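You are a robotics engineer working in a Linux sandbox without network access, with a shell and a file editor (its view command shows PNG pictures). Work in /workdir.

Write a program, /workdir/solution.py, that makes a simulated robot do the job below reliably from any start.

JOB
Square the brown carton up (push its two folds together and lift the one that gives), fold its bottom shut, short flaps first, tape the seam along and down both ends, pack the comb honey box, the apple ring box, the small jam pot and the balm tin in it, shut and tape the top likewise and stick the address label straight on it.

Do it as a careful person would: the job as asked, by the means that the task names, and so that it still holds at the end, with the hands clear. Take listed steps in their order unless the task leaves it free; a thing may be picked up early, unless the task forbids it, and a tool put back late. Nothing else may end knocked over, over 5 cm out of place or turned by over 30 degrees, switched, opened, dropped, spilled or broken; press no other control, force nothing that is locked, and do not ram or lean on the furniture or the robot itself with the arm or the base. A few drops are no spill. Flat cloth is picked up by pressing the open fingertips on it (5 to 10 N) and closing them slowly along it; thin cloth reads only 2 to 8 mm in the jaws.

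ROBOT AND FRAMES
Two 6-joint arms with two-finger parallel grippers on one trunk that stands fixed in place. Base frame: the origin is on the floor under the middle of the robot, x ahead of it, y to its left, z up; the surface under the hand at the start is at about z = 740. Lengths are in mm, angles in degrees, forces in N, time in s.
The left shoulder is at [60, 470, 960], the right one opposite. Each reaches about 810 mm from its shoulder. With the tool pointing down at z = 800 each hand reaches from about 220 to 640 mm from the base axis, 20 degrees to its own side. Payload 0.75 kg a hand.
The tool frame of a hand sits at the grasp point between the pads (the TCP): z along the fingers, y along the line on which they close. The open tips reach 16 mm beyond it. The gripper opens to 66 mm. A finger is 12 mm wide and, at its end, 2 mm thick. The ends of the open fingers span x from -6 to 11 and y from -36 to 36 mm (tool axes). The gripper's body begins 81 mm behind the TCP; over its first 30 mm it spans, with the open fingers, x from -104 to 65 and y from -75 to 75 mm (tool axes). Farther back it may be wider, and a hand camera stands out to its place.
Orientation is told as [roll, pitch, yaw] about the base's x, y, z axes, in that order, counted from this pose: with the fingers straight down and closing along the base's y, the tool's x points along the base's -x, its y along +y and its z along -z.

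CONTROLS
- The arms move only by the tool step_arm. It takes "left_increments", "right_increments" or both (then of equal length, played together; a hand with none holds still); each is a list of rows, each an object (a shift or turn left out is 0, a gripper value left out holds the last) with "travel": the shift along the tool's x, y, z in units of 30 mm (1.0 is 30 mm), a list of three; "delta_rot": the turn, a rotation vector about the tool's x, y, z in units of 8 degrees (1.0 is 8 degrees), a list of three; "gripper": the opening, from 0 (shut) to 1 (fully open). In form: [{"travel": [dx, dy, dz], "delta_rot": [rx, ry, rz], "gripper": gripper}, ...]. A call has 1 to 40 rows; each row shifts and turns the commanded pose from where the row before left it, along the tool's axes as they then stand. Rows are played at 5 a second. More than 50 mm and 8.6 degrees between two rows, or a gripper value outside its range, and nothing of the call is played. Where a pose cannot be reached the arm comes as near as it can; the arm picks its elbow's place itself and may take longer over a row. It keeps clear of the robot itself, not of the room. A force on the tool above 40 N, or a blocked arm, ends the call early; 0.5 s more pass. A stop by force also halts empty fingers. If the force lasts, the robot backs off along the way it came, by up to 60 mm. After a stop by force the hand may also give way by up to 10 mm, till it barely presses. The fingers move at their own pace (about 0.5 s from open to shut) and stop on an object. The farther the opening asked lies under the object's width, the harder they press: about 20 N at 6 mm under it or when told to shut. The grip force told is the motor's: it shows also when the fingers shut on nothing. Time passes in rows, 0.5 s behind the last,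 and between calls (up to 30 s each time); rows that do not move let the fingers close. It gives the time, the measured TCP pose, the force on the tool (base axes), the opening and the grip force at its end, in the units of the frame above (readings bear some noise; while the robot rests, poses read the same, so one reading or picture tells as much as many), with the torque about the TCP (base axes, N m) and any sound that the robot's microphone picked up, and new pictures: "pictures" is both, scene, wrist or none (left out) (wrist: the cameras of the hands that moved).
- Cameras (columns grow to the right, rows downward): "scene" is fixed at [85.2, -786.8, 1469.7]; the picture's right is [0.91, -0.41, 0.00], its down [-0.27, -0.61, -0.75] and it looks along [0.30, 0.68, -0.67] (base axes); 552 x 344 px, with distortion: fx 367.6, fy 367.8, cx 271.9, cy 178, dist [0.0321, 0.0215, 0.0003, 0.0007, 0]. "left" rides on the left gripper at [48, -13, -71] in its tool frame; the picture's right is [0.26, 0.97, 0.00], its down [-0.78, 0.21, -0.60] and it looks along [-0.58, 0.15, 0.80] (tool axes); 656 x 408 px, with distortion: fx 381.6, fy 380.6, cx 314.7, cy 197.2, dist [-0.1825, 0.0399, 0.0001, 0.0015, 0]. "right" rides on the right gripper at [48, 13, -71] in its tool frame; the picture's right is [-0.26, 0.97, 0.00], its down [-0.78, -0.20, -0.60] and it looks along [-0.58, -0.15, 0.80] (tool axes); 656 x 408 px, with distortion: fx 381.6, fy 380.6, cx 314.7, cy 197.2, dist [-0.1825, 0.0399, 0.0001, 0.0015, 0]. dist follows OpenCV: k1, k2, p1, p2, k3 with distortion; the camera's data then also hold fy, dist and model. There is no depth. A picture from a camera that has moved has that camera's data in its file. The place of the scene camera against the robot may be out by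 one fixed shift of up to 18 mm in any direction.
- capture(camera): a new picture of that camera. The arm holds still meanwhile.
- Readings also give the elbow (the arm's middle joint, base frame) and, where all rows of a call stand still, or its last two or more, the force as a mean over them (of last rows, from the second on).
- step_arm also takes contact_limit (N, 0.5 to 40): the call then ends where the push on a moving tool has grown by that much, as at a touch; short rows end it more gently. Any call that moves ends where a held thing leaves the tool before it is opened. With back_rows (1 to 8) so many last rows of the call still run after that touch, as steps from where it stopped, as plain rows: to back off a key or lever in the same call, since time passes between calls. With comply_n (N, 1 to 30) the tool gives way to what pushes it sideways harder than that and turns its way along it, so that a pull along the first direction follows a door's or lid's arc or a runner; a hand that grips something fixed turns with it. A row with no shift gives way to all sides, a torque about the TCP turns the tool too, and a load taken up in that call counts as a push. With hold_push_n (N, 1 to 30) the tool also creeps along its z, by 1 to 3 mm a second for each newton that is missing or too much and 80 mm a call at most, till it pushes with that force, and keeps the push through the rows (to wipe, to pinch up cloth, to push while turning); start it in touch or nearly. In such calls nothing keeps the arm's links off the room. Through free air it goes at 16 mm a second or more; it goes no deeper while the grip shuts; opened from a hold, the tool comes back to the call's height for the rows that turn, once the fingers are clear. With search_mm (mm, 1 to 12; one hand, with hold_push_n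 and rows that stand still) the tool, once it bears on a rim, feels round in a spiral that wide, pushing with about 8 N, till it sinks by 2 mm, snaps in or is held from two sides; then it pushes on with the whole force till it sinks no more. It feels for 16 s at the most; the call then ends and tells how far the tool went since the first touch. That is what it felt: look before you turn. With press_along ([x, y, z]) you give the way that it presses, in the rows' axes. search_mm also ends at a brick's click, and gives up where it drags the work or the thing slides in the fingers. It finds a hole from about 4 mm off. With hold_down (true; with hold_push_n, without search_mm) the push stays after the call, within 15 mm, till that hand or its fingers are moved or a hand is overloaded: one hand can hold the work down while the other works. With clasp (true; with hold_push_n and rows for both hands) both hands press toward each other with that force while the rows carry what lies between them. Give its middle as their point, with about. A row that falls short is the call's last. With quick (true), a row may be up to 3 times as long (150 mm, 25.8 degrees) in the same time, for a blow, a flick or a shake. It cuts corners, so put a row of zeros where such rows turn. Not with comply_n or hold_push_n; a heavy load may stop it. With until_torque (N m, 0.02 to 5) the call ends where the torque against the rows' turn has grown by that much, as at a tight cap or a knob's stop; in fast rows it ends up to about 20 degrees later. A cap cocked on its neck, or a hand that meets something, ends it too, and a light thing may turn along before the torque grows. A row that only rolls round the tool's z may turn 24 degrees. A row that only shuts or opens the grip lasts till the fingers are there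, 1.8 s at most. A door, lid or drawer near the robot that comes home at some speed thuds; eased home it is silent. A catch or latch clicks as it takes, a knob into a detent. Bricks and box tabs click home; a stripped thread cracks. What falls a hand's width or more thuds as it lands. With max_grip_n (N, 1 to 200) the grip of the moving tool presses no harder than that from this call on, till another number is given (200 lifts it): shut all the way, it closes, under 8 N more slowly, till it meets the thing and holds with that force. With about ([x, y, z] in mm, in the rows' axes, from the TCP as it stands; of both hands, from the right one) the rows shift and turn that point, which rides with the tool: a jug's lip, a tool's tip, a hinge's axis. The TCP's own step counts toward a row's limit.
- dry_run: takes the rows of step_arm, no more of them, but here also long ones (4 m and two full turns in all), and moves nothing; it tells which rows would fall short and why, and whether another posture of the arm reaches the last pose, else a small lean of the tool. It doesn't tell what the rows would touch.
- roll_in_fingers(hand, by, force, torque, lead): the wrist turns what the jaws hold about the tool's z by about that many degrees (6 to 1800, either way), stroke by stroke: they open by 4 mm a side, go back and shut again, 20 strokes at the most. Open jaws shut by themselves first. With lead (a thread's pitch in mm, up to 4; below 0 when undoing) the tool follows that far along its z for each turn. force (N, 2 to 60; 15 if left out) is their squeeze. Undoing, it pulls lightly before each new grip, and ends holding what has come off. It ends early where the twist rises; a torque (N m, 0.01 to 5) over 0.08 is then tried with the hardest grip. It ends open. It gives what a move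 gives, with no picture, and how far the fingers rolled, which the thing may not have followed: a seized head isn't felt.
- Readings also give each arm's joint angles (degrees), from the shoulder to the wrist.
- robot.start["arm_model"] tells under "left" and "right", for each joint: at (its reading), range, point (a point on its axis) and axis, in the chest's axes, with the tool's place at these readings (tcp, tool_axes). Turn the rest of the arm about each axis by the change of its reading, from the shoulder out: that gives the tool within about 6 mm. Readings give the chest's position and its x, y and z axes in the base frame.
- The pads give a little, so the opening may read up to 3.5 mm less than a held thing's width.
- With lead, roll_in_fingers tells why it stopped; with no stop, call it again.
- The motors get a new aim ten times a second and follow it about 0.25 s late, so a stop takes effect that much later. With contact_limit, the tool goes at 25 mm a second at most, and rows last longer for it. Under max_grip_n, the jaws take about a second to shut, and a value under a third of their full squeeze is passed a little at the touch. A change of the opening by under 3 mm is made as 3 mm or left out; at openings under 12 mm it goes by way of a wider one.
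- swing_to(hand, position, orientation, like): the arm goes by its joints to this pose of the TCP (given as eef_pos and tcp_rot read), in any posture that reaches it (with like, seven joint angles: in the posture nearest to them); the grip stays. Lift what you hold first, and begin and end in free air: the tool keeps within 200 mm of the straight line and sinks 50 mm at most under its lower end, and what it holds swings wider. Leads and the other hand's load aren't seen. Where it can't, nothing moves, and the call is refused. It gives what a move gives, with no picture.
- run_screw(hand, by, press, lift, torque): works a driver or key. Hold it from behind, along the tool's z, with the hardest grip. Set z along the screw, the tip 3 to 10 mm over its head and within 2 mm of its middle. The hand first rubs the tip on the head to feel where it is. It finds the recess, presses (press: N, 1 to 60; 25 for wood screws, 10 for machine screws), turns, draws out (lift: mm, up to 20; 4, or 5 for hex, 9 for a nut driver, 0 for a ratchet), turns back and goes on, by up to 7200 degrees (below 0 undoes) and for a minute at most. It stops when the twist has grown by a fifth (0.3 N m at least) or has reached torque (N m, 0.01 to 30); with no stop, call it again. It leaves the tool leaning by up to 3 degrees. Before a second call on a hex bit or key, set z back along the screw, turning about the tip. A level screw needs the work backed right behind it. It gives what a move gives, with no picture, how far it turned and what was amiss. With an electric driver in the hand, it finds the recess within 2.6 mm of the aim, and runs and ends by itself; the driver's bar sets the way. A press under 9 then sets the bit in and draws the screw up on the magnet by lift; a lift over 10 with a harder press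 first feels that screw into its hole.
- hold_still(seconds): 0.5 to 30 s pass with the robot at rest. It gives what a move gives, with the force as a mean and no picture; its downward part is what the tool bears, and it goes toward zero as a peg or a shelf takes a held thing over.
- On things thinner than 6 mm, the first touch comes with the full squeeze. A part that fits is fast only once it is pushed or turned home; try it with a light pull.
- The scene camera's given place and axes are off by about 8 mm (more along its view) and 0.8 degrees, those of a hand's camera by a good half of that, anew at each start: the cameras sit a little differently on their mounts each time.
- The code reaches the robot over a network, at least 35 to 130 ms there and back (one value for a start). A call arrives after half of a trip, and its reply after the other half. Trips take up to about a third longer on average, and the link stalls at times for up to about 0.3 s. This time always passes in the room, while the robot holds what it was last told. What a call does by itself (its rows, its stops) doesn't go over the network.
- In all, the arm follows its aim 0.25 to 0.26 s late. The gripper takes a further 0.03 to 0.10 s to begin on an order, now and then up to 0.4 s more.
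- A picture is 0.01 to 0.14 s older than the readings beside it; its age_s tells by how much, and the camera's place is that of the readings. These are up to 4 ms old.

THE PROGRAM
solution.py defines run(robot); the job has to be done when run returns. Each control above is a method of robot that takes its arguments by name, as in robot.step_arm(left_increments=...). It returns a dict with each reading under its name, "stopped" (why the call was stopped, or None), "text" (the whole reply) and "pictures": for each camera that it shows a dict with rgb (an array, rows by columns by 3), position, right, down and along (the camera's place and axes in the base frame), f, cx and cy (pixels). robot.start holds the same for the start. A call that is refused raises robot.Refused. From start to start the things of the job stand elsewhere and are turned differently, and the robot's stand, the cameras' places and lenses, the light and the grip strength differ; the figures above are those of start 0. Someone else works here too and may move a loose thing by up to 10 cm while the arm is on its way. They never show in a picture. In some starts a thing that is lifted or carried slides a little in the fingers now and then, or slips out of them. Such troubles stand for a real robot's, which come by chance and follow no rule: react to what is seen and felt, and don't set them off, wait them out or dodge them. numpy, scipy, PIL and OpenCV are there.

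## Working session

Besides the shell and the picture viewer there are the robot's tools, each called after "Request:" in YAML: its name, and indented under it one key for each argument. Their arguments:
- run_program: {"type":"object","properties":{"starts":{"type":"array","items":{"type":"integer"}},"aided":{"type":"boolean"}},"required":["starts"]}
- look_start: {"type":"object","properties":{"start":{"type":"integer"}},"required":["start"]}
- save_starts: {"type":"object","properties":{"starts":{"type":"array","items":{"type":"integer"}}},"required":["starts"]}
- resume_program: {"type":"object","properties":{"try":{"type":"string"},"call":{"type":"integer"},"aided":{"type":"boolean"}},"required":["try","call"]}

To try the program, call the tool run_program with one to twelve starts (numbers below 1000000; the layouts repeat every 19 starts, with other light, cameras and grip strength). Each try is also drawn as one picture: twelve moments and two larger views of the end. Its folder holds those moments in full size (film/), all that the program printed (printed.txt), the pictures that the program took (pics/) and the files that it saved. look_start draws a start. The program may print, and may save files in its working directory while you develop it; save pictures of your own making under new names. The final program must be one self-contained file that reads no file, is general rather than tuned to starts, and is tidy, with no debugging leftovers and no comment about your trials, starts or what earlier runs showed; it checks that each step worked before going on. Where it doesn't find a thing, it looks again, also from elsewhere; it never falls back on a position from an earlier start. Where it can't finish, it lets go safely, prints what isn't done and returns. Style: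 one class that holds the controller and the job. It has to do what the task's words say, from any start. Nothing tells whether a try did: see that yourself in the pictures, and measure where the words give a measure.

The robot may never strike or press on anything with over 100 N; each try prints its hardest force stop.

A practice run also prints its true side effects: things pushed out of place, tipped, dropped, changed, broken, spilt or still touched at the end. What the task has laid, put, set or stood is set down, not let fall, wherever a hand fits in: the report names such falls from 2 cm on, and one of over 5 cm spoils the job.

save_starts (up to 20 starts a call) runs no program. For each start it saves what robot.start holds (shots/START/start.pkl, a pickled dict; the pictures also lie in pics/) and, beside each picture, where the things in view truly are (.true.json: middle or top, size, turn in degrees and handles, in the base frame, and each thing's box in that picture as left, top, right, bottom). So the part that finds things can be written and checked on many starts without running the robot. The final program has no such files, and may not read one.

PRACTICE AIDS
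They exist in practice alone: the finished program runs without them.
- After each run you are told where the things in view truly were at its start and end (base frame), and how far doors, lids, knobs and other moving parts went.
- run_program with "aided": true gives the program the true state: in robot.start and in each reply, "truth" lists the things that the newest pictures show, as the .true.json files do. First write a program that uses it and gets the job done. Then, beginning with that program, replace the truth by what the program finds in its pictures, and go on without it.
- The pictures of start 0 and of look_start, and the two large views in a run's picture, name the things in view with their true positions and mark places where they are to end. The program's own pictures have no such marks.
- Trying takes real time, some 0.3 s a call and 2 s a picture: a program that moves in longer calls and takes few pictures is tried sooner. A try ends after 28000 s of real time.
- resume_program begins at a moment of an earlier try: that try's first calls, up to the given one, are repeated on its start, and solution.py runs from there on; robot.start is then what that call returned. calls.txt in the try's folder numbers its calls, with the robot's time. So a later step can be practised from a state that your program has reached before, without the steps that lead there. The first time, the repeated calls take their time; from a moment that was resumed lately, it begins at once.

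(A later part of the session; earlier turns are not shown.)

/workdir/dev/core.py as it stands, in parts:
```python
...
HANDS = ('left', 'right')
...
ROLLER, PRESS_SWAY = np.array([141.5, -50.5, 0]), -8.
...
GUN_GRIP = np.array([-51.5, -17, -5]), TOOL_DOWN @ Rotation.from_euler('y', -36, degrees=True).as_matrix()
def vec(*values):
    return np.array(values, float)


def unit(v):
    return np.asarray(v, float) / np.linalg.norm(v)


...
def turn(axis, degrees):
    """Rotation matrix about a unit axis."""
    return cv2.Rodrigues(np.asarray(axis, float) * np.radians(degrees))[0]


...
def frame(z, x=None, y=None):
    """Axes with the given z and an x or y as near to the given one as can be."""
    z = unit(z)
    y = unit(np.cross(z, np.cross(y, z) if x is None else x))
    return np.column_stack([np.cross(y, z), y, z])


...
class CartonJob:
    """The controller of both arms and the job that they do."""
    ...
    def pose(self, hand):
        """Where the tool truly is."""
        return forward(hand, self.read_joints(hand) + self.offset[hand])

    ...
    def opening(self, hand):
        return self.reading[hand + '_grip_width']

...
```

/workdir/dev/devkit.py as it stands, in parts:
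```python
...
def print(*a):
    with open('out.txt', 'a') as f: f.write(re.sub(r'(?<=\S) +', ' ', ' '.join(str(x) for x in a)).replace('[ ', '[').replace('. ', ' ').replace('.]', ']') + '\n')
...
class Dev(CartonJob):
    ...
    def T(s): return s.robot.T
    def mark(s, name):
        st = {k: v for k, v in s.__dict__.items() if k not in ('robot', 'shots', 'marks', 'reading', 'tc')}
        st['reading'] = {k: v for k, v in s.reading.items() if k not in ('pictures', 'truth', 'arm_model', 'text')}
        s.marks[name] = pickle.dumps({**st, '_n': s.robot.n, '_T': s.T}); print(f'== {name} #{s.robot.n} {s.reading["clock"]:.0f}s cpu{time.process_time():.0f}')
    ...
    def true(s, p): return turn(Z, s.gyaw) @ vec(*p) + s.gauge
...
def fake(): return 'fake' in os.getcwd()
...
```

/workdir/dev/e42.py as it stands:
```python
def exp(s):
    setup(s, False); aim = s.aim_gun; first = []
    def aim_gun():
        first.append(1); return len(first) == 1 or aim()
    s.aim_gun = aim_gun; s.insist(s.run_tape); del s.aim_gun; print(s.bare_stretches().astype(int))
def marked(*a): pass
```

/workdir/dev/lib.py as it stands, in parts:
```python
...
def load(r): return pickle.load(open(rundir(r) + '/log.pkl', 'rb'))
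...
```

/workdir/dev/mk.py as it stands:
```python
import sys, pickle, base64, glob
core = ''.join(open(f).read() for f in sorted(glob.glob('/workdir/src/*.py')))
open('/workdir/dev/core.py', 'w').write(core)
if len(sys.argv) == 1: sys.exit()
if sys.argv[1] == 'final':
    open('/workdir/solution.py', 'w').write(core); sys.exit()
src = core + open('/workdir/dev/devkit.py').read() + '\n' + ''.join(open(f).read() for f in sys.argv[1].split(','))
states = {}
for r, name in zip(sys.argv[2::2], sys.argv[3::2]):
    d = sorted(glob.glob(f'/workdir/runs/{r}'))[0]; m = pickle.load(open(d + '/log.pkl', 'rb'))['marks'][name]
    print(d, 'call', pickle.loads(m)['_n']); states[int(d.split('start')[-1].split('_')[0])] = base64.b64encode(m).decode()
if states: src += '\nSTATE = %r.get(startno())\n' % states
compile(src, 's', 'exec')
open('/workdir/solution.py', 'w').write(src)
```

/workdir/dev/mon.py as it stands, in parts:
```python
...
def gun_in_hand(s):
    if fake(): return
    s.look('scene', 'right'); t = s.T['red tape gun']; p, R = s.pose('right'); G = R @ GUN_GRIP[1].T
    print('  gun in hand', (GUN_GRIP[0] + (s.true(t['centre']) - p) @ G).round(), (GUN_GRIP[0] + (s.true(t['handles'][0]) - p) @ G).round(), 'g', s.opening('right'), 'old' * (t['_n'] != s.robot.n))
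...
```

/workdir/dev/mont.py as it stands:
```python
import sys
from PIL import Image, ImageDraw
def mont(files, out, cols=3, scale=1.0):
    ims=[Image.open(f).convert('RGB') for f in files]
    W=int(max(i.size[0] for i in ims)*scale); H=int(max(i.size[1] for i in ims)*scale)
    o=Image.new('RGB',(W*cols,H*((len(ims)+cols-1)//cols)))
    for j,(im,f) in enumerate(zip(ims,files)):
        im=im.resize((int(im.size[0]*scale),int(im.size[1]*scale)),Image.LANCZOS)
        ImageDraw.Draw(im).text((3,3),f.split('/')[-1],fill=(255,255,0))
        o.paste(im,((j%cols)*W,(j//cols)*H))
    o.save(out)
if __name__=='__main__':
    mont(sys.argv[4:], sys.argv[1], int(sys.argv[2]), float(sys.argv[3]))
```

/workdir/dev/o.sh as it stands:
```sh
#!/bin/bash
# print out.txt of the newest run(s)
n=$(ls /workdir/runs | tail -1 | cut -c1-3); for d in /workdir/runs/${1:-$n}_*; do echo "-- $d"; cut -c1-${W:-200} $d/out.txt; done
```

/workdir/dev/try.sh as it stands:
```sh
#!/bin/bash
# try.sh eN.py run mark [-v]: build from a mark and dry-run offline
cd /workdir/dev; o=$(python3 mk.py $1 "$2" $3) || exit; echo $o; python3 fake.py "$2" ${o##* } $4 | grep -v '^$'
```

Request:
resume_program:
  try: "064_start42"
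  call: 142
  aided: true

```text
start 42: the program ran to its end; ended at 536 s after 49 calls; force stops 0; side effects: none; picture: runs/067_start42/film.png
truly, at the start (base frame, mm): brown carton middle [353.0, -30.0, 742.0], turned -80.0 degrees; comb honey box middle [284.0, 190.0, 755.0], turned -106.0 degrees; brown carton inside top [309.0, -38.0, 828.0], turned -80.0 degrees; apple ring box middle [388.0, 170.0, 758.0], turned -43.0 degrees; small jam pot middle [535.0, 312.0, 759.0], turned 150.0 degrees; balm tin middle [410.0, 352.0, 753.0], turned -178.0 degrees; address label middle [568.0, 189.0, 815.0], turned -88.0 degrees; brown carton left wall middle [347.0, 4.0, 749.0], turned to 2.0 degrees (shut 90.0, open 0.0); brown carton left bottom flap middle [259.0, -12.0, 749.0], turned to 0.0 degrees (shut 90.0, open 0.0); brown carton left top flap middle [436.0, 20.0, 749.0], turned to 0.0 degrees (shut 90.0, open 0.0); brown carton front bottom flap middle [261.0, -47.0, 742.0], turned to 0.0 degrees (shut 90.0, open 0.0); brown carton front top flap middle [446.0, -14.0, 742.0], turned to 0.0 degrees (shut 90.0, open 0.0); brown carton back wall middle [383.0, -198.0, 752.0], turned to 178.0 degrees (shut 90.0, open 0.0); brown carton back bottom flap middle [291.0, -214.0, 752.0], turned to 0.0 degrees (shut 90.0, open 0.0); brown carton back top flap middle [476.0, -181.0, 752.0], turned to 0.0 degrees (shut 90.0, open 0.0); brown carton right wall middle [390.0, -232.0, 745.0], turned to 2.0 degrees (shut 90.0, open 0.0)
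truly, at the end (base frame, mm): brown carton middle [287.0, -230.0, 876.0], turned -68.0 degrees; comb honey box middle [284.0, 190.0, 755.0], turned -106.0 degrees; apple ring box middle [388.0, 170.0, 758.0], turned -43.0 degrees; small jam pot middle [535.0, 312.0, 759.0], turned 150.0 degrees; balm tin middle [410.0, 352.0, 753.0], turned -178.0 degrees; address label middle [568.0, 189.0, 815.0], turned -88.0 degrees; brown carton left wall middle [323.0, -85.0, 876.0], turned to 89.9 degrees (shut 90.0, open 0.0); brown carton back wall middle [449.0, -166.0, 876.0], turned to 90.1 degrees (shut 90.0, open 0.0); brown carton back bottom flap middle [408.0, -182.0, 927.0], turned to 90.2 degrees (shut 90.0, open 0.0); red tape gun middle [417.0, -562.0, 767.0], turned 116.0 degrees; label feeder middle [594.0, 190.0, 777.0], turned -88.0 degrees; brown carton left top flap middle [323.0, -85.0, 787.0], turned to -0.1 degrees (shut 90.0, open 0.0); brown carton back top flap middle [449.0, -165.0, 783.0], turned to -1.0 degrees (shut 90.0, open 0.0); brown carton front bottom flap middle [327.0, -214.0, 927.0], turned to 90.2 degrees (shut 90.0, open 0.0); brown carton right bottom flap middle [397.0, -271.0, 923.0], turned to 89.9 degrees (shut 90.0, open 0.0); brown carton right wall middle [414.0, -311.0, 876.0], turned to 89.9 degrees (shut 90.0, open 0.0)
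truly, parts that move: brown carton left wall turns from 90 (shut) to 0 (open) degrees: 2 at the start, 2 to 89.9 on the way, 89.9 at the end; brown carton left bottom flap turns from 90 (shut) to 0 (open) degrees: 0 at the start, 0 to 90 on the way, 89.9 at the end; brown carton left top flap turns from 90 (shut) to 0 (open) degrees: 0 at the start, -0.1 to 0 on the way, -0.1 at the end; brown carton front bottom flap turns from 90 (shut) to 0 (open) degrees: 0 at the start, 0 to 90.3 on the way, 90.2 at the end; brown carton front top flap turns from 90 (shut) to 0 (open) degrees: 0 at the start, 0 to 1.5 on the way, 1.5 at the end; brown carton back wall turns from 90 (shut) to 0 (open) degrees: 178 at the start, 90.1 to 178 on the way, 90.1 at the end; brown carton back bottom flap turns from 90 (shut) to 0 (open) degrees: 0 at the start, 0 to 90.3 on the way, 90.2 at the end; brown carton back top flap turns from 90 (shut) to 0 (open) degrees: 0 at the start, -1 to 0.7 on the way, -1 at the end
```

```bash
cd /workdir/dev && W=260 ./o.sh
```

```text
-- /workdir/runs/067_start42
  lags -0,3,1 12,2,5 14,3,5r 10,-1,-0 9,7,13rrr -1,-2,-3rrr -8,-2,-7 -8,4,5SrS -2,-1,-5 -4,2,0
  gun in hand [7 -4 -1] [-88 -16 3] g 22.5 
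  #169 find tape gun 0.41 [415 -560 93] err [-2 1 -23]
  #170 find tape gun 0.41 [417 -560 94] err [0 1 -22]
  #171 find tape gun 0.40 [418 -560 95] err [1 1 -21]
  #173 find tape gun 0.30 [740 -568 -135] err [323 -7 -71]
  #175 find tape gun 0.30 [739 -569 -135] err [322 -8 -71]
  #177 find tape gun 0.31 [316 -551 -91] err [-101 10 -27]
  #179 find tape gun 0.39 [488 -767 -72] err [71 -206 -8]
  #181 find tape gun 0.43 [411 -564 89] err [-6 -3 -27]
  #183 find tape gun 0.31 [374 -454 165] err [-43 107 49]
  #185 find tape gun 0.31 [374 -454 165] err [-43 107 49]
  #187 find tape gun 0.31 [392 347 -12] err [-25 908 52]
  #189 find tape gun 0.34 [507 -677 -45] err [90 -116 19]
  #191 find tape gun 0.36 [436 -503 -157] err [19 58 87]
(most recent call last):
  File "solution.py", line 2093, in run
    try: exp(s)
         ~~~^^^
  File "solution.py", line 2226, in exp
    s.aim_gun = aim_gun; s.insist(s.run_tape); del s.aim_gun; print(s.bare_stretches().astype(int))
                         ~~~~~~~~^^^^^^^^^^^^
  File "solution.py", line 1922, in insist
    if not any(step(*arguments) for _ in range(4)):
           ~~~^^^^^^^^^^^^^^^^^^^^^^^^^^^^^^^^^^^^
  File "solution.py", line 1922, in <genexpr>
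    if not any(step(*arguments) for _ in range(4)):
               ~~~~^^^^^^^^^^^^
  File "solution.py", line 1584, in run_tape
    self.put_gun_down()
    ~~~~~~~~~~~~~~~~~^^
  File "solution.py", line 2170, in put_gun_down
    def put_gun_down(s): gun_in_hand(s); CartonJob.put_gun_down(s)
                                         ~~~~~~~~~~~~~~~~~~~~~~^^^
  File "solution.py", line 1494, in put_gun_down
    if self.keeps('right', 'tape gun'):
       ~~~~~~~~~~^^^^^^^^^^^^^^^^^^^^^
  File "solution.py", line 1771, in keeps
    self.search(name)
    ~~~~~~~~~~~^^^^^^
  File "solution.py", line 988, in search
    raise RuntimeError(f'the {name} is nowhere to be seen')
RuntimeError: the tape gun is nowhere to be seen
```

```bash
cd /workdir/dev && ls ../runs/067_start42/*.png | tr '\n' ' ' | sed 's#../runs/067_start42/##g'; python3 - <<'E'
from lib import *
D = pickle.load(open('/workdir/runs/067_start42/log.pkl', 'rb'))
for x in D['log']:
    r = x['rep']
    if 156 <= x['n'] <= 172 and 'left_eef_pos' in r: t = x['T']['red tape gun']; print(x['n'], x['call'], list(x.get('tracks', [])), np.round(r['right_eef_pos']), np.round(r['right_tcp_rot']), r['right_grip_width'], r.get('heard'), (r.get('stopped') or '')[:150], t['_n'], t['centre'], t['yaw'], t['tilt'], t['handles'])
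E
rm -f ../v/m.png; python3 mont.py ../v/m.png 2 1.0 ../runs/067_start42/c16[5-9]*.png ../runs/067_start42/c17[01]*right.png; grep -n "def keeps" -B12 -A22 ../src/k_pack.py; grep -n "def search" -B48 -A40 ../src/e_survey.py
```

```text
c000_scene.png c162_right.png c162_scene.png c169_right.png c170_right.png c171_right.png c172_left.png c173_scene.png c174_left.png c175_scene.png c176_right.png c177_scene.png c178_right.png c179_scene.png c180_right.png c181_scene.png c182_left.png c183_scene.png c184_left.png c185_scene.png c186_right.png c187_scene.png c188_right.png c189_scene.png c190_right.png c191_scene.png film.png 156 step_arm ['right'] [ 281.   50. 1088.] [  60.   31. -115.] 21.8 rip, rip, rip  156 [296.0, -1.0, 1054.0] -70.0 89 [[269.0, 73.0, 1107.0]]
157 step_arm ['right'] [ 293.   16. 1098.] [  60.   32. -115.] 23.7 None  157 [307.0, -33.0, 1056.0] -70.0 90 [[282.0, 34.0, 1118.0]]
158 step_arm ['right'] [ 294.   17. 1083.] [  61.   32. -113.] 23.7 snap, rip, snap  158 [307.0, -32.0, 1041.0] -70.0 90 [[283.0, 35.0, 1103.0]]
159 step_arm ['right'] [ 333.  -80. 1235.] [  27.   48. -136.] 22.5 None  159 [337.0, -105.0, 1176.0] -69.0 90 [[324.0, -73.0, 1265.0]]
160 step_arm ['right'] [ 400. -259. 1260.] [  27.   49. -136.] 22.5 None  160 [405.0, -284.0, 1202.0] -66.0 90 [[392.0, -253.0, 1291.0]]
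161 step_arm ['left'] [ 400. -260. 1260.] [  27.   49. -136.] 22.5 None  161 [405.0, -285.0, 1202.0] -66.0 90 [[392.0, -254.0, 1291.0]]
162 step_arm ['right'] [ 400. -260. 1260.] [  27.   49. -136.] 22.5 None  162 [405.0, -285.0, 1202.0] -66.0 90 [[392.0, -254.0, 1291.0]]
163 step_arm ['left'] [ 400. -260. 1259.] [  27.   49. -136.] 22.5 None  163 [405.0, -285.0, 1202.0] -66.0 91 [[392.0, -254.0, 1291.0]]
164 step_arm [] [ 372. -647.  897.] [ -4. -38.  24.] 0.0 thud stopped in row 32 (right hand): the held thing left the tool; the commanded pose is now the measured one 164 [417.0, -562.0, 767.0] 116.0 176 [[442.0, -653.0, 761.0]]
165 swing_to [] [ 372. -647.  897.] [ -4. -38.  24.] 0.0 None  165 [417.0, -562.0, 767.0] 116.0 176 [[442.0, -653.0, 761.0]]
166 swing_to [] [ 368. -646.  876.] [ -3. -38.  23.] 0.0 None  166 [417.0, -562.0, 767.0] 116.0 176 [[442.0, -653.0, 761.0]]
167 step_arm ['right'] [ 362. -645.  859.] [ -3. -36.  22.] 0.0 None  167 [417.0, -562.0, 767.0] 116.0 176 [[442.0, -653.0, 761.0]]
168 step_arm ['right'] [ 360. -643.  854.] [ -3. -36.  22.] 65.9 None  168 [417.0, -562.0, 767.0] 116.0 176 [[442.0, -653.0, 761.0]]
169 step_arm ['right'] [ 311. -623.  998.] [ 30.  18. -61.] 65.9 None  169 [417.0, -562.0, 767.0] 116.0 176 [[442.0, -653.0, 761.0]]
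170 step_arm ['right'] [ 403. -535. 1003.] [  2.   5. -72.] 65.9 None  170 [417.0, -562.0, 767.0] 116.0 176 [[442.0, -653.0, 761.0]]
171 step_arm ['right'] [ 393. -696. 1000.] [-13.  21. 161.] 65.9 None  171 [417.0, -562.0, 767.0] 116.0 176 [[442.0, -653.0, 761.0]]
172 step_arm ['left'] [ 393. -696. 1000.] [-13.  21. 161.] 65.9 None  172 [417.0, -562.0, 767.0] 116.0 176 [[442.0, -653.0, 761.0]]
79-            self.grip(hand, OPEN, max_grip_n=200)
80-            self.shift(hand, 80 * Z, speed=90)
81-            return False
82-        (position, axes), self.style = self.goal_pose(hand), style
83-        middle, along = self.things.pop(name)[0].mean(axis=0), turn(Z, self.places[name][2])[:, 0] * (GOODS[name][0] - GOODS[name][1]) / 2
84-        self.load[hand] = [(*(middle + side * along - position) @ axes, 32) for side in (-1, 1)]
85-        self.shift(hand, 80 * Z, speed=90)
86-        return self.keeps(hand, name)
87-
88-    def has(self, hand, name):
89-        return abs(self.opening(hand) + 1.5 - GOODS[name][1]) < 5
90-
91:    def keeps(self, hand, name):
92-        """False if a thing has slipped out of the hand. It is then looked for where it may have fallen."""
93-        if self.opening(hand) > 15:
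94-            return True
95-        self.load[hand], self.in_hand = [], None
96-        self.grip(hand, OPEN, max_grip_n=200)
97-        self.search(name)
98-        return False
99-
100-    def set_down(self, hand, name, place, style):
101-        self.travel(hand, *self.good_grasp(name, place, style, 80, 0))
102-        if not self.keeps(hand, name):
103-            return
104-        self.move(**{hand: self.good_grasp(name, place, style, 20, 0)})
105-        self.move(**{hand: self.good_grasp(name, place, style, -2, 0)}, speed=35, rest=1)
106-        self.grip(hand, OPEN, max_grip_n=200)
107-        self.load[hand] = []
108-        self.note(name, place)
109-        self.shift(hand, 80 * Z, speed=90)
110-
111-    def carry(self, name, plan):
112-        room, hand, place, style = plan
113-        if room < -2:
60-        return cv2.convexHull((np.argwhere(patches) * 5 + (100, -1000)).astype(np.float32))
61-
62-    def on_table(self, place):
63-        """How far a place is from the table's edge; below zero beyond it."""
64-        return cv2.pointPolygonTest(self.table, (float(place[0]), float(place[1])), True)
65-
66-    @staticmethod
67-    def solids(name, place):
68-        """The boxes that a thing fills at a place."""
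69-        if name in GOODS:
70-            length, width, height = GOODS[name]
71-            parts = [block((-length / 2, length / 2), (-width / 2, width / 2), (0, height))]
72-        elif name == 'tape gun':
73-            parts = [block((-17, 93), (-48, 63), (0, 60)), block((93, 154), (-63, 5), (0, 58)), block((-154, -17), (-30, -4), (0, 49))]
74-        elif name == 'label feeder':
75-            parts = [block((-33, 86), (-61, 61), (0, 76))]
76-        else:
77-            parts = [vec(107, 0, 132) + block((-20, 0), (-215, 215), (-160, 165)) @ turn(Y, 33).T]
78-        return [vec(*place[:2], TABLE) + part @ turn(Z, place[2]).T for part in parts]
79-
80-    def note(self, name, place):
81-        self.places[name] = vec(*place)
82-        self.things[name] = self.solids(name, place)
83-
84-    def view(self, hand, target, heading, elevation, distance):
85-        """Take a hand's camera to where it sees a target from about this side and height. Gives its shots: one, or none."""
86-        here, partner, options = self.goal[hand] + self.offset[hand], HANDS[hand == 'left'], []
87-        other, obstacles = self.arm_balls(partner, self.goal[partner] + self.offset[partner], self.opening(partner)), self.obstacles()
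88-        for swing, rise, far, roll in itertools.product((0, 25, -25, 50, -50), (0, 12, -12, 25), (1, .8, 1.2), range(0, 360, 30)):
89-            looking = turn(Z, heading + swing) @ turn(Y, -elevation - rise) @ frame(-X, x=Y)
90-            axes = looking @ turn(Z, roll) @ turn(X, -8) @ self.mount[hand][1].T
91-            q = inverse(hand, target - looking[:, 2] * distance * far - axes @ self.mount[hand][0], axes)
92-            if joint_margin(q) > 10:
93-                options.append((abs(swing) + 1.5 * abs(rise) + 90 * abs(far - 1) + .2 * np.abs((q - here) * JOINT_WEIGHT).sum(), tuple(q)))
94-        roomy = (q for _, q in sorted(options) if self.room(vec(*q), self.arm_balls(hand, q, OPEN), obstacles, other) > 18)
95-        for q in itertools.islice(roomy, 4):
96-            try:
97-                self.travel(hand, *forward(hand, q), None if self.load[hand] else OPEN, rest=2, pictures='wrist')
98-                return [self.shot(hand)]
99-            except RuntimeError:
100-                continue
101-        return []
102-
103-    def view_from_above(self, spot, heading=180):
104-        """A steep look at a spot on the table, with the free hand on its side."""
105-        hand = min(HANDS, key=lambda hand: np.linalg.norm(shoulder(hand)[:2] - spot[:2]) + 2000 * bool(self.load[hand]))
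106-        return self.view(hand, vec(*spot[:2], TABLE + 40), heading, 68, 320)
107-
108:    def search(self, name, shots=()):
109-        """Find and note a thing: in the given shots, else in new ones of its last place, else all over the table."""
110-        last, shots = self.places.get(name), list(shots)
111-        place = self.find(name, shots, last) if shots else None
112-        for heading in () if last is None else (180, 90, -90):
113-            if place is None:
114-                shots += self.view_from_above(last, heading)
115-                place = self.find(name, shots[-1:], last) if heading == 180 else self.find(name, shots, last)
116-        for spot in itertools.product((350, 560), (300, 50, -200, -450, -700)):
117-            if place is None:
118-                place = self.find(name, self.view_from_above(spot) + self.look('scene'))
119-        if place is None:
120-            raise RuntimeError(f'the {name} is nowhere to be seen')
121-        self.renote(name, place)
122-
123-    def renote(self, name, place):
124-        """Note a new sighting; a good that looks alike from several sides keeps the turn that is nearest to its last."""
125-        if name in GOODS and name in self.places:
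126-            last = self.places[name][2]
127-            place[2] = last + (wrap(place[2] - last, 180) if GOODS[name][0] > GOODS[name][1] else 0)
128-        self.note(name, place)
129-
130-    def still_there(self, name, hand):
131-        """Look at a thing just before taking it. False if it isn't where the hand was going."""
132-        last, shots = self.places[name], self.look(hand, *['scene'] * (name == 'label feeder'))
133-        score, place = self.sight(name, shots, last)
134-        if score <= .6:
135-            score, place = self.match(shots, PATTERNS[name][0], last[:2], (30, 30), last[2:], 2.)
136-        if score < .3 or np.linalg.norm(place[:2] - last[:2]) > (10 if score > .6 else 14):
137-            self.shift(hand, 60 * Z)
138-            self.search(name)
139-            return False
140-        if score > .6:
141-            self.renote(name, place)
142-        return abs(wrap(self.places[name][2] - last[2])) < 8
143-
144-    # ---------------------------------------------------------------- keeping track of the carton
145-
146-    @staticmethod
147-    def shape(middle, axes, square, flaps):
148-        return SimpleNamespace(middle=middle, axes=axes, square=square, flaps=np.array(flaps, float))
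```

View /workdir/v/m.png

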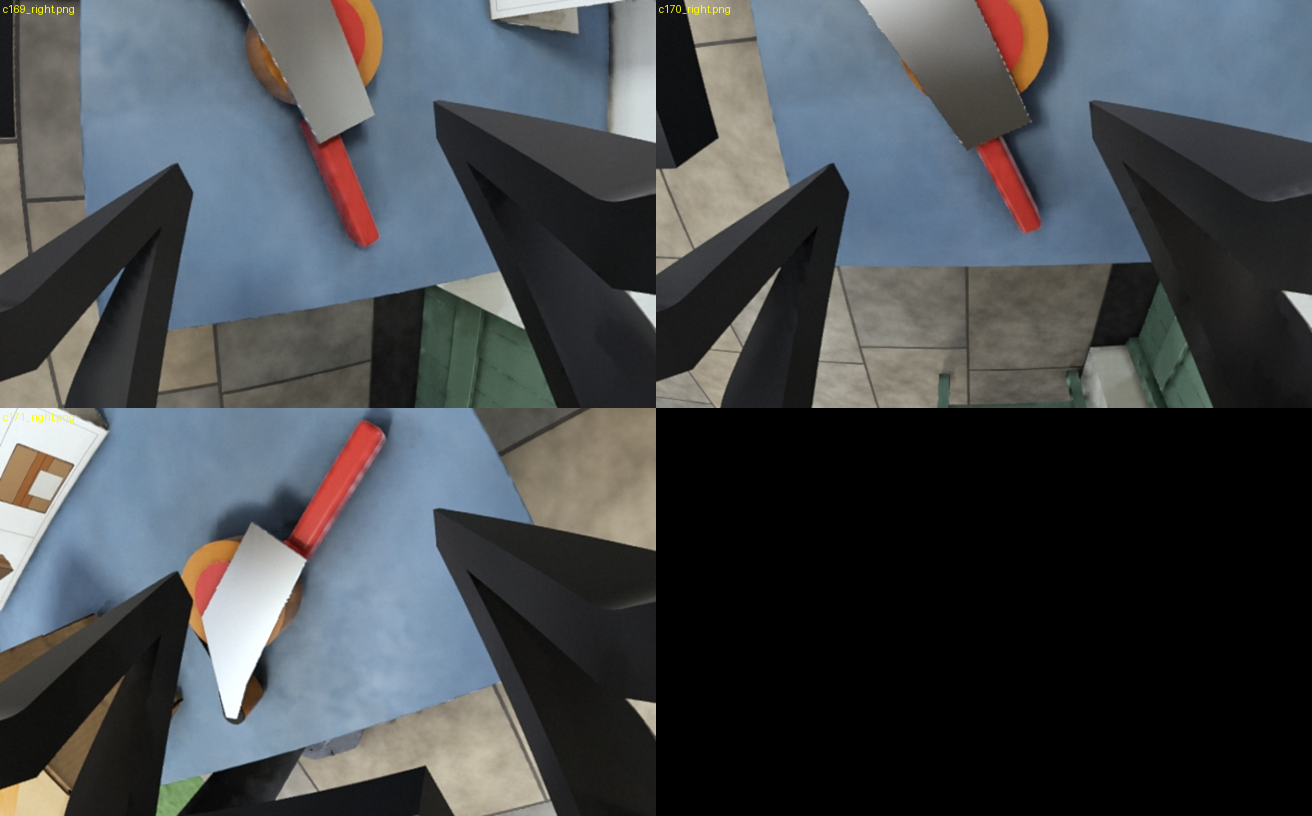

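```bash
cd /workdir/dev && cat > t75.py <<'E'
from lib import *
for d in sorted(glob.glob('/workdir/runs/0[3-9]*')):
    try: D = pickle.load(open(d + '/log.pkl', 'rb'))
    except Exception: continue
    L = [x for x in D['log'] if 'left_eef_pos' in x['rep']]; o = ''
    for a, x in zip(L, L[1:]):
        r = x['rep']; st = r.get('stopped') or ''
        for h in HANDS:
            if ('held thing' in st and h in st[:40] or 'thud' in (r.get('heard') or '')) and a['rep'][h + '_grip_width'] > 15 and r[h + '_grip_width'] < 15:
                o += f"\n   #{x['n']} {r['clock']:.0f}s {h} g{a['rep'][h + '_grip_width']}>{r[h + '_grip_width']} F{a['rep'][h + '_grasp_force']} from {np.round(a['rep'][h + '_eef_pos'])} at {np.round(r[h + '_eef_pos'])} {r.get('heard')} {st[8:18]}/{x['kw'].get(h + '_increments')}"
    if o: print(d[-12:], o)
E
python3 t75.py; grep -il "slid\b\|slip" ../runs/06[4-7]*/*.txt | head
```

```text
/046_start18 
   #285 697s right g38.0>14.2 F0.1 from [ 320. -291.  856.] at [ 328. -289.  854.] None in row 6 (/9
/047_start18 
   #282 697s right g38.0>12.6 F0.1 from [ 319. -293.  855.] at [ 328. -290.  852.] None in row 6 (/9
/048_start18 
   #282 697s right g38.1>12.6 F0.2 from [ 319. -292.  854.] at [ 328. -290.  851.] None in row 7 (/9
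/058_start11 
   #81 246s right g38.2>13.2 F0.1 from [ 305. -280.  942.] at [ 317. -276.  939.] None in row 7 (/9
s/058_start8 
   #180 520s right g37.8>12.7 F0.0 from [ 307. -283.  939.] at [ 319. -278.  936.] None in row 7 (/9
/059_start26 
   #221 597s right g21.6>0.0 F33.1 from [ 438. -638.  766.] at [ 441. -636.  845.] None in row 5 (/9
   #546 1450s right g38.4>14.6 F0.1 from [ 309. -291.  859.] at [ 318. -287.  860.] None in row 6 (/9
   #569 1505s right g21.6>0.0 F32.6 from [ 451. -642.  765.] at [ 453. -641.  880.] None in row 9 (/9
   #639 1691s left g22.1>0.0 F0.1 from [ 347. -124.  951.] at [ 417. -105.  881.] thud /23
/059_start33 
   #126 367s right g37.5>13.2 F0.0 from [ 304. -279.  941.] at [ 316. -274.  940.] None in row 7 (/9
/059_start35 
   #131 374s right g38.0>14.2 F0.1 from [ 306. -296.  940.] at [ 318. -291.  937.] None in row 9 (/9
/064_start38 
   #72 228s right g38.0>13.0 F0.1 from [ 296. -286.  945.] at [ 308. -281.  946.] None in row 8 (/9
/064_start40 
   #151 408s right g37.6>12.2 F0.1 from [ 299. -299.  944.] at [ 311. -295.  945.] None in row 6 (/9
/064_start42 
   #125 347s right g21.8>0.0 F21.3 from [ 361. -638.  766.] at [ 362. -636.  858.] None in row 6 (/9
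/064_start45 
   #154 435s right g37.5>13.3 F0.0 from [ 303. -280.  944.] at [ 316. -276.  942.] None in row 7 (/9
/064_start53 
   #93 280s right g37.6>14.1 F0.1 from [ 299. -284.  943.] at [ 311. -279.  941.] None in row 9 (/9
/067_start42 
   #164 464s right g22.5>0.0 F20.9 from [ 400. -260. 1259.] at [ 372. -647.  897.] thud in row 32 /34
```

```bash
cd /workdir/dev && cat e42.py > e43.py && cat >> e43.py <<'E'
def gp(s):
    if fake(): return
    t = s.T['red tape gun']; p, R = s.pose('right'); G = R @ GUN_GRIP[1].T; c, h = [GUN_GRIP[0] + (s.true(x) - p) @ G for x in (t['centre'], t['handles'][0])]
    print(f'  #{s.robot.n}', p.round(), 'gun', c.round(), h.round(), 'g', s.opening('right'), 'down', (-G[2]).round(1), t['_n'])
def put_gun_down(s):
    gun_in_hand(s); s.mark('before_put'); base = s.play
    def play(tracks, **k):
        if 'right' not in tracks or len(tracks['right']) < 15: return base(tracks, **k)
        t = tracks['right']
        for i in range(0, len(t), 3): base({'right': t[i:i + 3]}, **k); gp(s)
        return True
    s.play = play; s.search = lambda *a: 0; CartonJob.put_gun_down(s); del s.play; del s.search
Dev.put_gun_down = put_gun_down
E
./try.sh mon.py,e43.py 064_start42 aim_gun2 | tail -3
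```

```text
    s.marks[name] = pickle.dumps({**st, '_n': s.robot.n, '_T': s.T}); print(f'== {name} #{s.robot.n} {s.reading["clock"]:.0f}s cpu{time.process_time():.0f}')
                    ~~~~~~~~~~~~^^^^^^^^^^^^^^^^^^^^^^^^^^^^^^^^^^^^
AttributeError: Can't get local object 'exp.<locals>.aim_gun'
```

Request:
resume_program:
  try: "064_start42"
  call: 142
  aided: true

```text
start 42: the program ran to its end; ended at 452 s after 20 calls; force stops 0; side effects: parcel gun is still touched; picture: runs/068_start42/film.png
truly, at the start (base frame, mm): brown carton middle [353.0, -30.0, 742.0], turned -80.0 degrees; comb honey box middle [284.0, 190.0, 755.0], turned -106.0 degrees; brown carton inside top [309.0, -38.0, 828.0], turned -80.0 degrees; apple ring box middle [388.0, 170.0, 758.0], turned -43.0 degrees; small jam pot middle [535.0, 312.0, 759.0], turned 150.0 degrees; balm tin middle [410.0, 352.0, 753.0], turned -178.0 degrees; address label middle [568.0, 189.0, 815.0], turned -88.0 degrees; brown carton left wall middle [347.0, 4.0, 749.0], turned to 2.0 degrees (shut 90.0, open 0.0); brown carton left bottom flap middle [259.0, -12.0, 749.0], turned to 0.0 degrees (shut 90.0, open 0.0); brown carton left top flap middle [436.0, 20.0, 749.0], turned to 0.0 degrees (shut 90.0, open 0.0); brown carton front bottom flap middle [261.0, -47.0, 742.0], turned to 0.0 degrees (shut 90.0, open 0.0); brown carton front top flap middle [446.0, -14.0, 742.0], turned to 0.0 degrees (shut 90.0, open 0.0); brown carton back wall middle [383.0, -198.0, 752.0], turned to 178.0 degrees (shut 90.0, open 0.0); brown carton back bottom flap middle [291.0, -214.0, 752.0], turned to 0.0 degrees (shut 90.0, open 0.0); brown carton back top flap middle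 [476.0, -181.0, 752.0], turned to 0.0 degrees (shut 90.0, open 0.0); brown carton right wall middle [390.0, -232.0, 745.0], turned to 2.0 degrees (shut 90.0, open 0.0)
truly, at the end (base frame, mm): brown carton middle [287.0, -230.0, 876.0], turned -68.0 degrees; comb honey box middle [284.0, 190.0, 755.0], turned -106.0 degrees; brown carton inside top [368.0, -198.0, 921.0], turned -68.0 degrees; apple ring box middle [388.0, 170.0, 758.0], turned -43.0 degrees; small jam pot middle [535.0, 312.0, 759.0], turned 150.0 degrees; balm tin middle [410.0, 352.0, 753.0], turned -178.0 degrees; address label middle [568.0, 189.0, 815.0], turned -88.0 degrees; red tape gun middle [405.0, -285.0, 1202.0], turned -66.0 degrees; brown carton left bottom flap middle [339.0, -125.0, 923.0], turned to 89.9 degrees (shut 90.0, open 0.0); brown carton back bottom flap middle [408.0, -182.0, 927.0], turned to 90.2 degrees (shut 90.0, open 0.0); brown carton back wall middle [449.0, -165.0, 876.0], turned to 90.1 degrees (shut 90.0, open 0.0); brown carton left wall middle [323.0, -85.0, 876.0], turned to 89.9 degrees (shut 90.0, open 0.0); brown carton front bottom flap middle [327.0, -214.0, 927.0], turned to 90.2 degrees (shut 90.0, open 0.0); brown carton right bottom flap middle [397.0, -271.0, 923.0], turned to 89.9 degrees (shut 90.0, open 0.0); brown carton left top flap middle [323.0, -85.0, 787.0], turned to -0.1 degrees (shut 90.0, open 0.0); brown carton back top flap middle [449.0, -165.0, 783.0], turned to -1.0 degrees (shut 90.0, open 0.0)
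truly, parts that move: brown carton left wall turns from 90 (shut) to 0 (open) degrees: 2 at the start, 2 to 89.9 on the way, 89.9 at the end; brown carton left bottom flap turns from 90 (shut) to 0 (open) degrees: 0 at the start, 0 to 90 on the way, 89.9 at the end; brown carton left top flap turns from 90 (shut) to 0 (open) degrees: 0 at the start, -0.1 to 0 on the way, -0.1 at the end; brown carton front bottom flap turns from 90 (shut) to 0 (open) degrees: 0 at the start, 0 to 90.3 on the way, 90.2 at the end; brown carton front top flap turns from 90 (shut) to 0 (open) degrees: 0 at the start, 0 to 0 on the way, 0 at the end; brown carton back wall turns from 90 (shut) to 0 (open) degrees: 178 at the start, 90.1 to 178 on the way, 90.1 at the end; brown carton back bottom flap turns from 90 (shut) to 0 (open) degrees: 0 at the start, 0 to 90.3 on the way, 90.2 at the end; brown carton back top flap turns from 90 (shut) to 0 (open) degrees: 0 at the start, -1 to 1.1 on the way, -1 at the end
```

```bash
cd /workdir/dev && W=260 ./o.sh
```

```text
-- /workdir/runs/068_start42
  lags 0,2,1 12,2,5 13,4,6r 10,0,0 8,8,13rrr -1,-1,-2rrr -8,-2,-6 -7,3,5SrS -1,-1,-4 -3,2,1
  gun in hand [7 -5 -1] [-87 -16 3] g 22.5 
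Traceback (most recent call last):
  File "solution.py", line 2093, in run
    try: exp(s)
         ~~~^^^
  File "solution.py", line 2226, in exp
    s.aim_gun = aim_gun; s.insist(s.run_tape); del s.aim_gun; print(s.bare_stretches().astype(int))
                         ~~~~~~~~^^^^^^^^^^^^
  File "solution.py", line 1922, in insist
    if not any(step(*arguments) for _ in range(4)):
           ~~~^^^^^^^^^^^^^^^^^^^^^^^^^^^^^^^^^^^^
  File "solution.py", line 1922, in <genexpr>
    if not any(step(*arguments) for _ in range(4)):
               ~~~~^^^^^^^^^^^^
  File "solution.py", line 1584, in run_tape
    self.put_gun_down()
    ~~~~~~~~~~~~~~~~~^^
  File "solution.py", line 2233, in put_gun_down
    gun_in_hand(s); s.mark('before_put'); base = s.play
                    ~~~~~~^^^^^^^^^^^^^^
  File "solution.py", line 2022, in mark
    s.marks[name] = pickle.dumps({**st, '_n': s.robot.n, '_T': s.T}); print(f'== {name} #{s.robot.n} {s.reading["clock"]:.0f}s cpu{time.process_time():.0f}')
                    ~~~~~~~~~~~~^^^^^^^^^^^^^^^^^^^^^^^^^^^^^^^^^^^^
AttributeError: Can't get local object 'exp.<locals>.aim_gun'
```

```bash
cd /workdir/dev && sed -i "s/ s.mark('before_put');//" e43.py && ./try.sh mon.py,e43.py 064_start42 aim_gun2 | tail -3
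```

```text
/workdir/runs/064_start42 call 142
  tape 100 100 100 100 100 100 100 100 100 100 100 100 100 100 100 100
[0 0 0 0 0 0 0 0 0 0 0 0 0 0 0 0]
```

Request:
resume_program:
  try: "064_start42"
  call: 142
  aided: true

```text
start 42: the program ran to its end; ended at 501 s after 44 calls; force stops 0; side effects: none; picture: runs/069_start42/film.png
truly, at the start (base frame, mm): brown carton middle [353.0, -30.0, 742.0], turned -80.0 degrees; comb honey box middle [284.0, 190.0, 755.0], turned -106.0 degrees; brown carton inside top [309.0, -38.0, 828.0], turned -80.0 degrees; apple ring box middle [388.0, 170.0, 758.0], turned -43.0 degrees; small jam pot middle [535.0, 312.0, 759.0], turned 150.0 degrees; balm tin middle [410.0, 352.0, 753.0], turned -178.0 degrees; address label middle [568.0, 189.0, 815.0], turned -88.0 degrees; brown carton left wall middle [347.0, 4.0, 749.0], turned to 2.0 degrees (shut 90.0, open 0.0); brown carton left bottom flap middle [259.0, -12.0, 749.0], turned to 0.0 degrees (shut 90.0, open 0.0); brown carton left top flap middle [436.0, 20.0, 749.0], turned to 0.0 degrees (shut 90.0, open 0.0); brown carton front bottom flap middle [261.0, -47.0, 742.0], turned to 0.0 degrees (shut 90.0, open 0.0); brown carton front top flap middle [446.0, -14.0, 742.0], turned to 0.0 degrees (shut 90.0, open 0.0); brown carton back wall middle [383.0, -198.0, 752.0], turned to 178.0 degrees (shut 90.0, open 0.0); brown carton back bottom flap middle [291.0, -214.0, 752.0], turned to 0.0 degrees (shut 90.0, open 0.0); brown carton back top flap middle [476.0, -181.0, 752.0], turned to 0.0 degrees (shut 90.0, open 0.0); brown carton right wall middle [390.0, -232.0, 745.0], turned to 2.0 degrees (shut 90.0, open 0.0)
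truly, at the end (base frame, mm): brown carton middle [287.0, -231.0, 876.0], turned -68.0 degrees; comb honey box middle [284.0, 190.0, 755.0], turned -106.0 degrees; brown carton inside top [368.0, -199.0, 921.0], turned -68.0 degrees; apple ring box middle [388.0, 170.0, 758.0], turned -43.0 degrees; small jam pot middle [535.0, 312.0, 759.0], turned 150.0 degrees; balm tin middle [410.0, 352.0, 753.0], turned -178.0 degrees; address label middle [568.0, 189.0, 815.0], turned -88.0 degrees; brown carton right wall middle [413.0, -312.0, 876.0], turned to 89.9 degrees (shut 90.0, open 0.0); brown carton left wall middle [323.0, -85.0, 876.0], turned to 89.9 degrees (shut 90.0, open 0.0); brown carton left bottom flap middle [339.0, -125.0, 923.0], turned to 89.9 degrees (shut 90.0, open 0.0); brown carton right bottom flap middle [397.0, -272.0, 923.0], turned to 89.9 degrees (shut 90.0, open 0.0); red tape gun middle [415.0, -610.0, 769.0], turned 17.0 degrees; brown carton right top flap middle [413.0, -312.0, 787.0], turned to 0.1 degrees (shut 90.0, open 0.0); brown carton left top flap middle [323.0, -85.0, 787.0], turned to -0.1 degrees (shut 90.0, open 0.0); brown carton back bottom flap middle [409.0, -183.0, 927.0], turned to 90.2 degrees (shut 90.0, open 0.0); brown carton front bottom flap middle [328.0, -215.0, 927.0], turned to 90.2 degrees (shut 90.0, open 0.0)
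truly, parts that move: brown carton left wall turns from 90 (shut) to 0 (open) degrees: 2 at the start, 2 to 89.9 on the way, 89.9 at the end; brown carton left bottom flap turns from 90 (shut) to 0 (open) degrees: 0 at the start, 0 to 90 on the way, 89.9 at the end; brown carton left top flap turns from 90 (shut) to 0 (open) degrees: 0 at the start, -0.1 to 0 on the way, -0.1 at the end; brown carton front bottom flap turns from 90 (shut) to 0 (open) degrees: 0 at the start, 0 to 90.3 on the way, 90.2 at the end; brown carton front top flap turns from 90 (shut) to 0 (open) degrees: 0 at the start, 0 to 1.5 on the way, 1.5 at the end; brown carton back wall turns from 90 (shut) to 0 (open) degrees: 178 at the start, 90.1 to 178 on the way, 90.1 at the end; brown carton back bottom flap turns from 90 (shut) to 0 (open) degrees: 0 at the start, 0 to 90.3 on the way, 90.2 at the end; brown carton back top flap turns from 90 (shut) to 0 (open) degrees: 0 at the start, -1 to 1.1 on the way, -1 at the end
```

```bash
cd /workdir/dev && W=200 ./o.sh | head -30; cat > t76.py <<'E'
from lib import *
# true roller path during taping, from the truth in each reply
from scipy.optimize import least_squares
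for d in sorted(glob.glob('/workdir/runs/' + sys.argv[1])):
    D = pickle.load(open(d + '/log.pkl', 'rb')); o = ''
    for x in D['log']:
        T = x['T']; t = T.get('red tape gun'); r = x['rep']
        if not t or t['_n'] != x['n'] or 'right' not in x.get('tracks', []) or t['tilt'] < 70 or t['centre'][2] > 1075: continue
        a, b = T['left wall'], T['right wall']; u = unit(vec(*b['centre']) - a['centre']); org = (vec(*a['centre']) + b['centre']) / 2 + 51 * Z; Dk = np.column_stack([u, np.cross(Z, u), Z])
        c, h = [(vec(*p) - org) @ Dk for p in (t['centre'], t['handles'][0])]; lean = np.degrees(np.arctan2(c[0] - h[0], h[2] - c[2])) - np.degrees(np.arctan2(17, 94))
        G = turn(Y, -lean) @ frame(-Y, x=-Z); o += f" {(c + G @ ROLLER).round().astype(int)}l{lean:.0f}g{r['right_grip_width']}" + ''.join(w[0] for w in (r.get('heard') or '').split(', ') if w)
    print(d[-11:], re.sub(' +', ' ', o).replace('[ ', '['))
E
python3 t76.py '06[789]*'
```

```text
-- /workdir/runs/069_start42
  lags 0,3,1 12,2,5 14,3,4r 9,-1,-0 8,8,13rrr -0,-2,-2rrr -7,-2,-6 -8,3,6SrS -1,-1,-5 -2,2,1
  gun in hand [7 -5 -1] [-88 -16 3] g 22.5 
  #164 [421 -304 1220] gun [7 -4 -1] [-87 -15 3] g 22.5 down [1 -0 -0.1] 164
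  #165 [435 -351 1189] gun [8 -1 -1] [-87 -16 2] g 22.1 down [1 0.2 -0.2] 165
  #166 [440 -400 1157] gun [7 -0 -2] [-87 -17 2] g 21.8 down [0.9 0.3 -0.4] 166
  #167 [439 -447 1131] gun [7 -1 -2] [-87 -17 1] g 21.8 down [0.7 0.4 -0.5] 167
  #168 [432 -492 1107] gun [6 -0 -3] [-87 -17 1] g 21.7 down [0.6 0.5 -0.7] 168
  #169 [419 -533 1089] gun [7 -2 -3] [-87 -18 1] g 21.7 down [0.4 0.4 -0.8] 169
  #170 [403 -571 1071] gun [7 -2 -2] [-87 -18 0] g 21.7 down [0.3 0.4 -0.9] 170
  #171 [381 -608 1055] gun [7 -3 -2] [-86 -18 1] g 21.7 down [0.1 0.2 -1 ] 171
  #172 [359 -643 1047] gun [8 -3 -2] [-85 -19 1] g 21.7 down [-0 0 -1] 172
  #173 [375 -649 936] gun [9 -2 -1] [-85 -18 1] g 21.7 down [-0.1 0 -1 ] 173
  #174 [361 -644 861] gun [9 -2 -2] [-85 -18 1] g 21.7 down [-0 0 -1] 174
  #175 [360 -643 856] gun [9 -1 -2] [-85 -18 1] g 21.7 down [-0 0 -1] 175
#184 carton [365 -197] y-68 sq91 240/323 202/309
  tape 10 30 32 32 32 32 33 32 32 31 31 32 32 32 26 24
[0 0 0 0 0 0 0 0 0 0 0 0 0 0 0 0]
067_start42  [151 2 -29]l15g21.8 [150 0 -32]l15g21.8 [135 2 -26]l21g22.7 [137 3 -25]l24g23.2r [136 2 -3]l23g23.2 [-151 1 -8]l46g21.8rrr [-134 0 -13]l39g23.7 [-135 1 -28]l39g23.7srs [231 -91 -77]l-104g0.0 [231 -91 -77]l-104g65.9 [231 -91 -77]l-104g65.9 [231 -91 -77]l-104g65.9 [231 -91 -77]l-104g65.9 [231 -91 -77]l-104g65.9 [231 -91 -77]l-104g65.9 [231 -91 -77]l-104g65.9 [231 -91 -77]l-104g65.9
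068_start42  [150 2 -30]l15g21.8 [150 1 -30]l15g21.8 [137 2 -26]l22g22.7 [135 3 -25]l24g23.2r [137 2 -3]l24g23.2 [-151 1 -8]l46g21.8rrr [-135 0 -13]l38g23.5 [-134 2 -28]l38g23.7srs
069_start42  [151 3 -29]l15g21.8 [150 1 -30]l15g21.8 [135 2 -26]l21g22.7 [137 3 -26]l24g23.2r [137 2 -4]l24g23.4 [-150 1 -7]l46g21.8rrr [-135 -1 -15]l38g23.7 [-135 1 -28]l38g23.7srs
```

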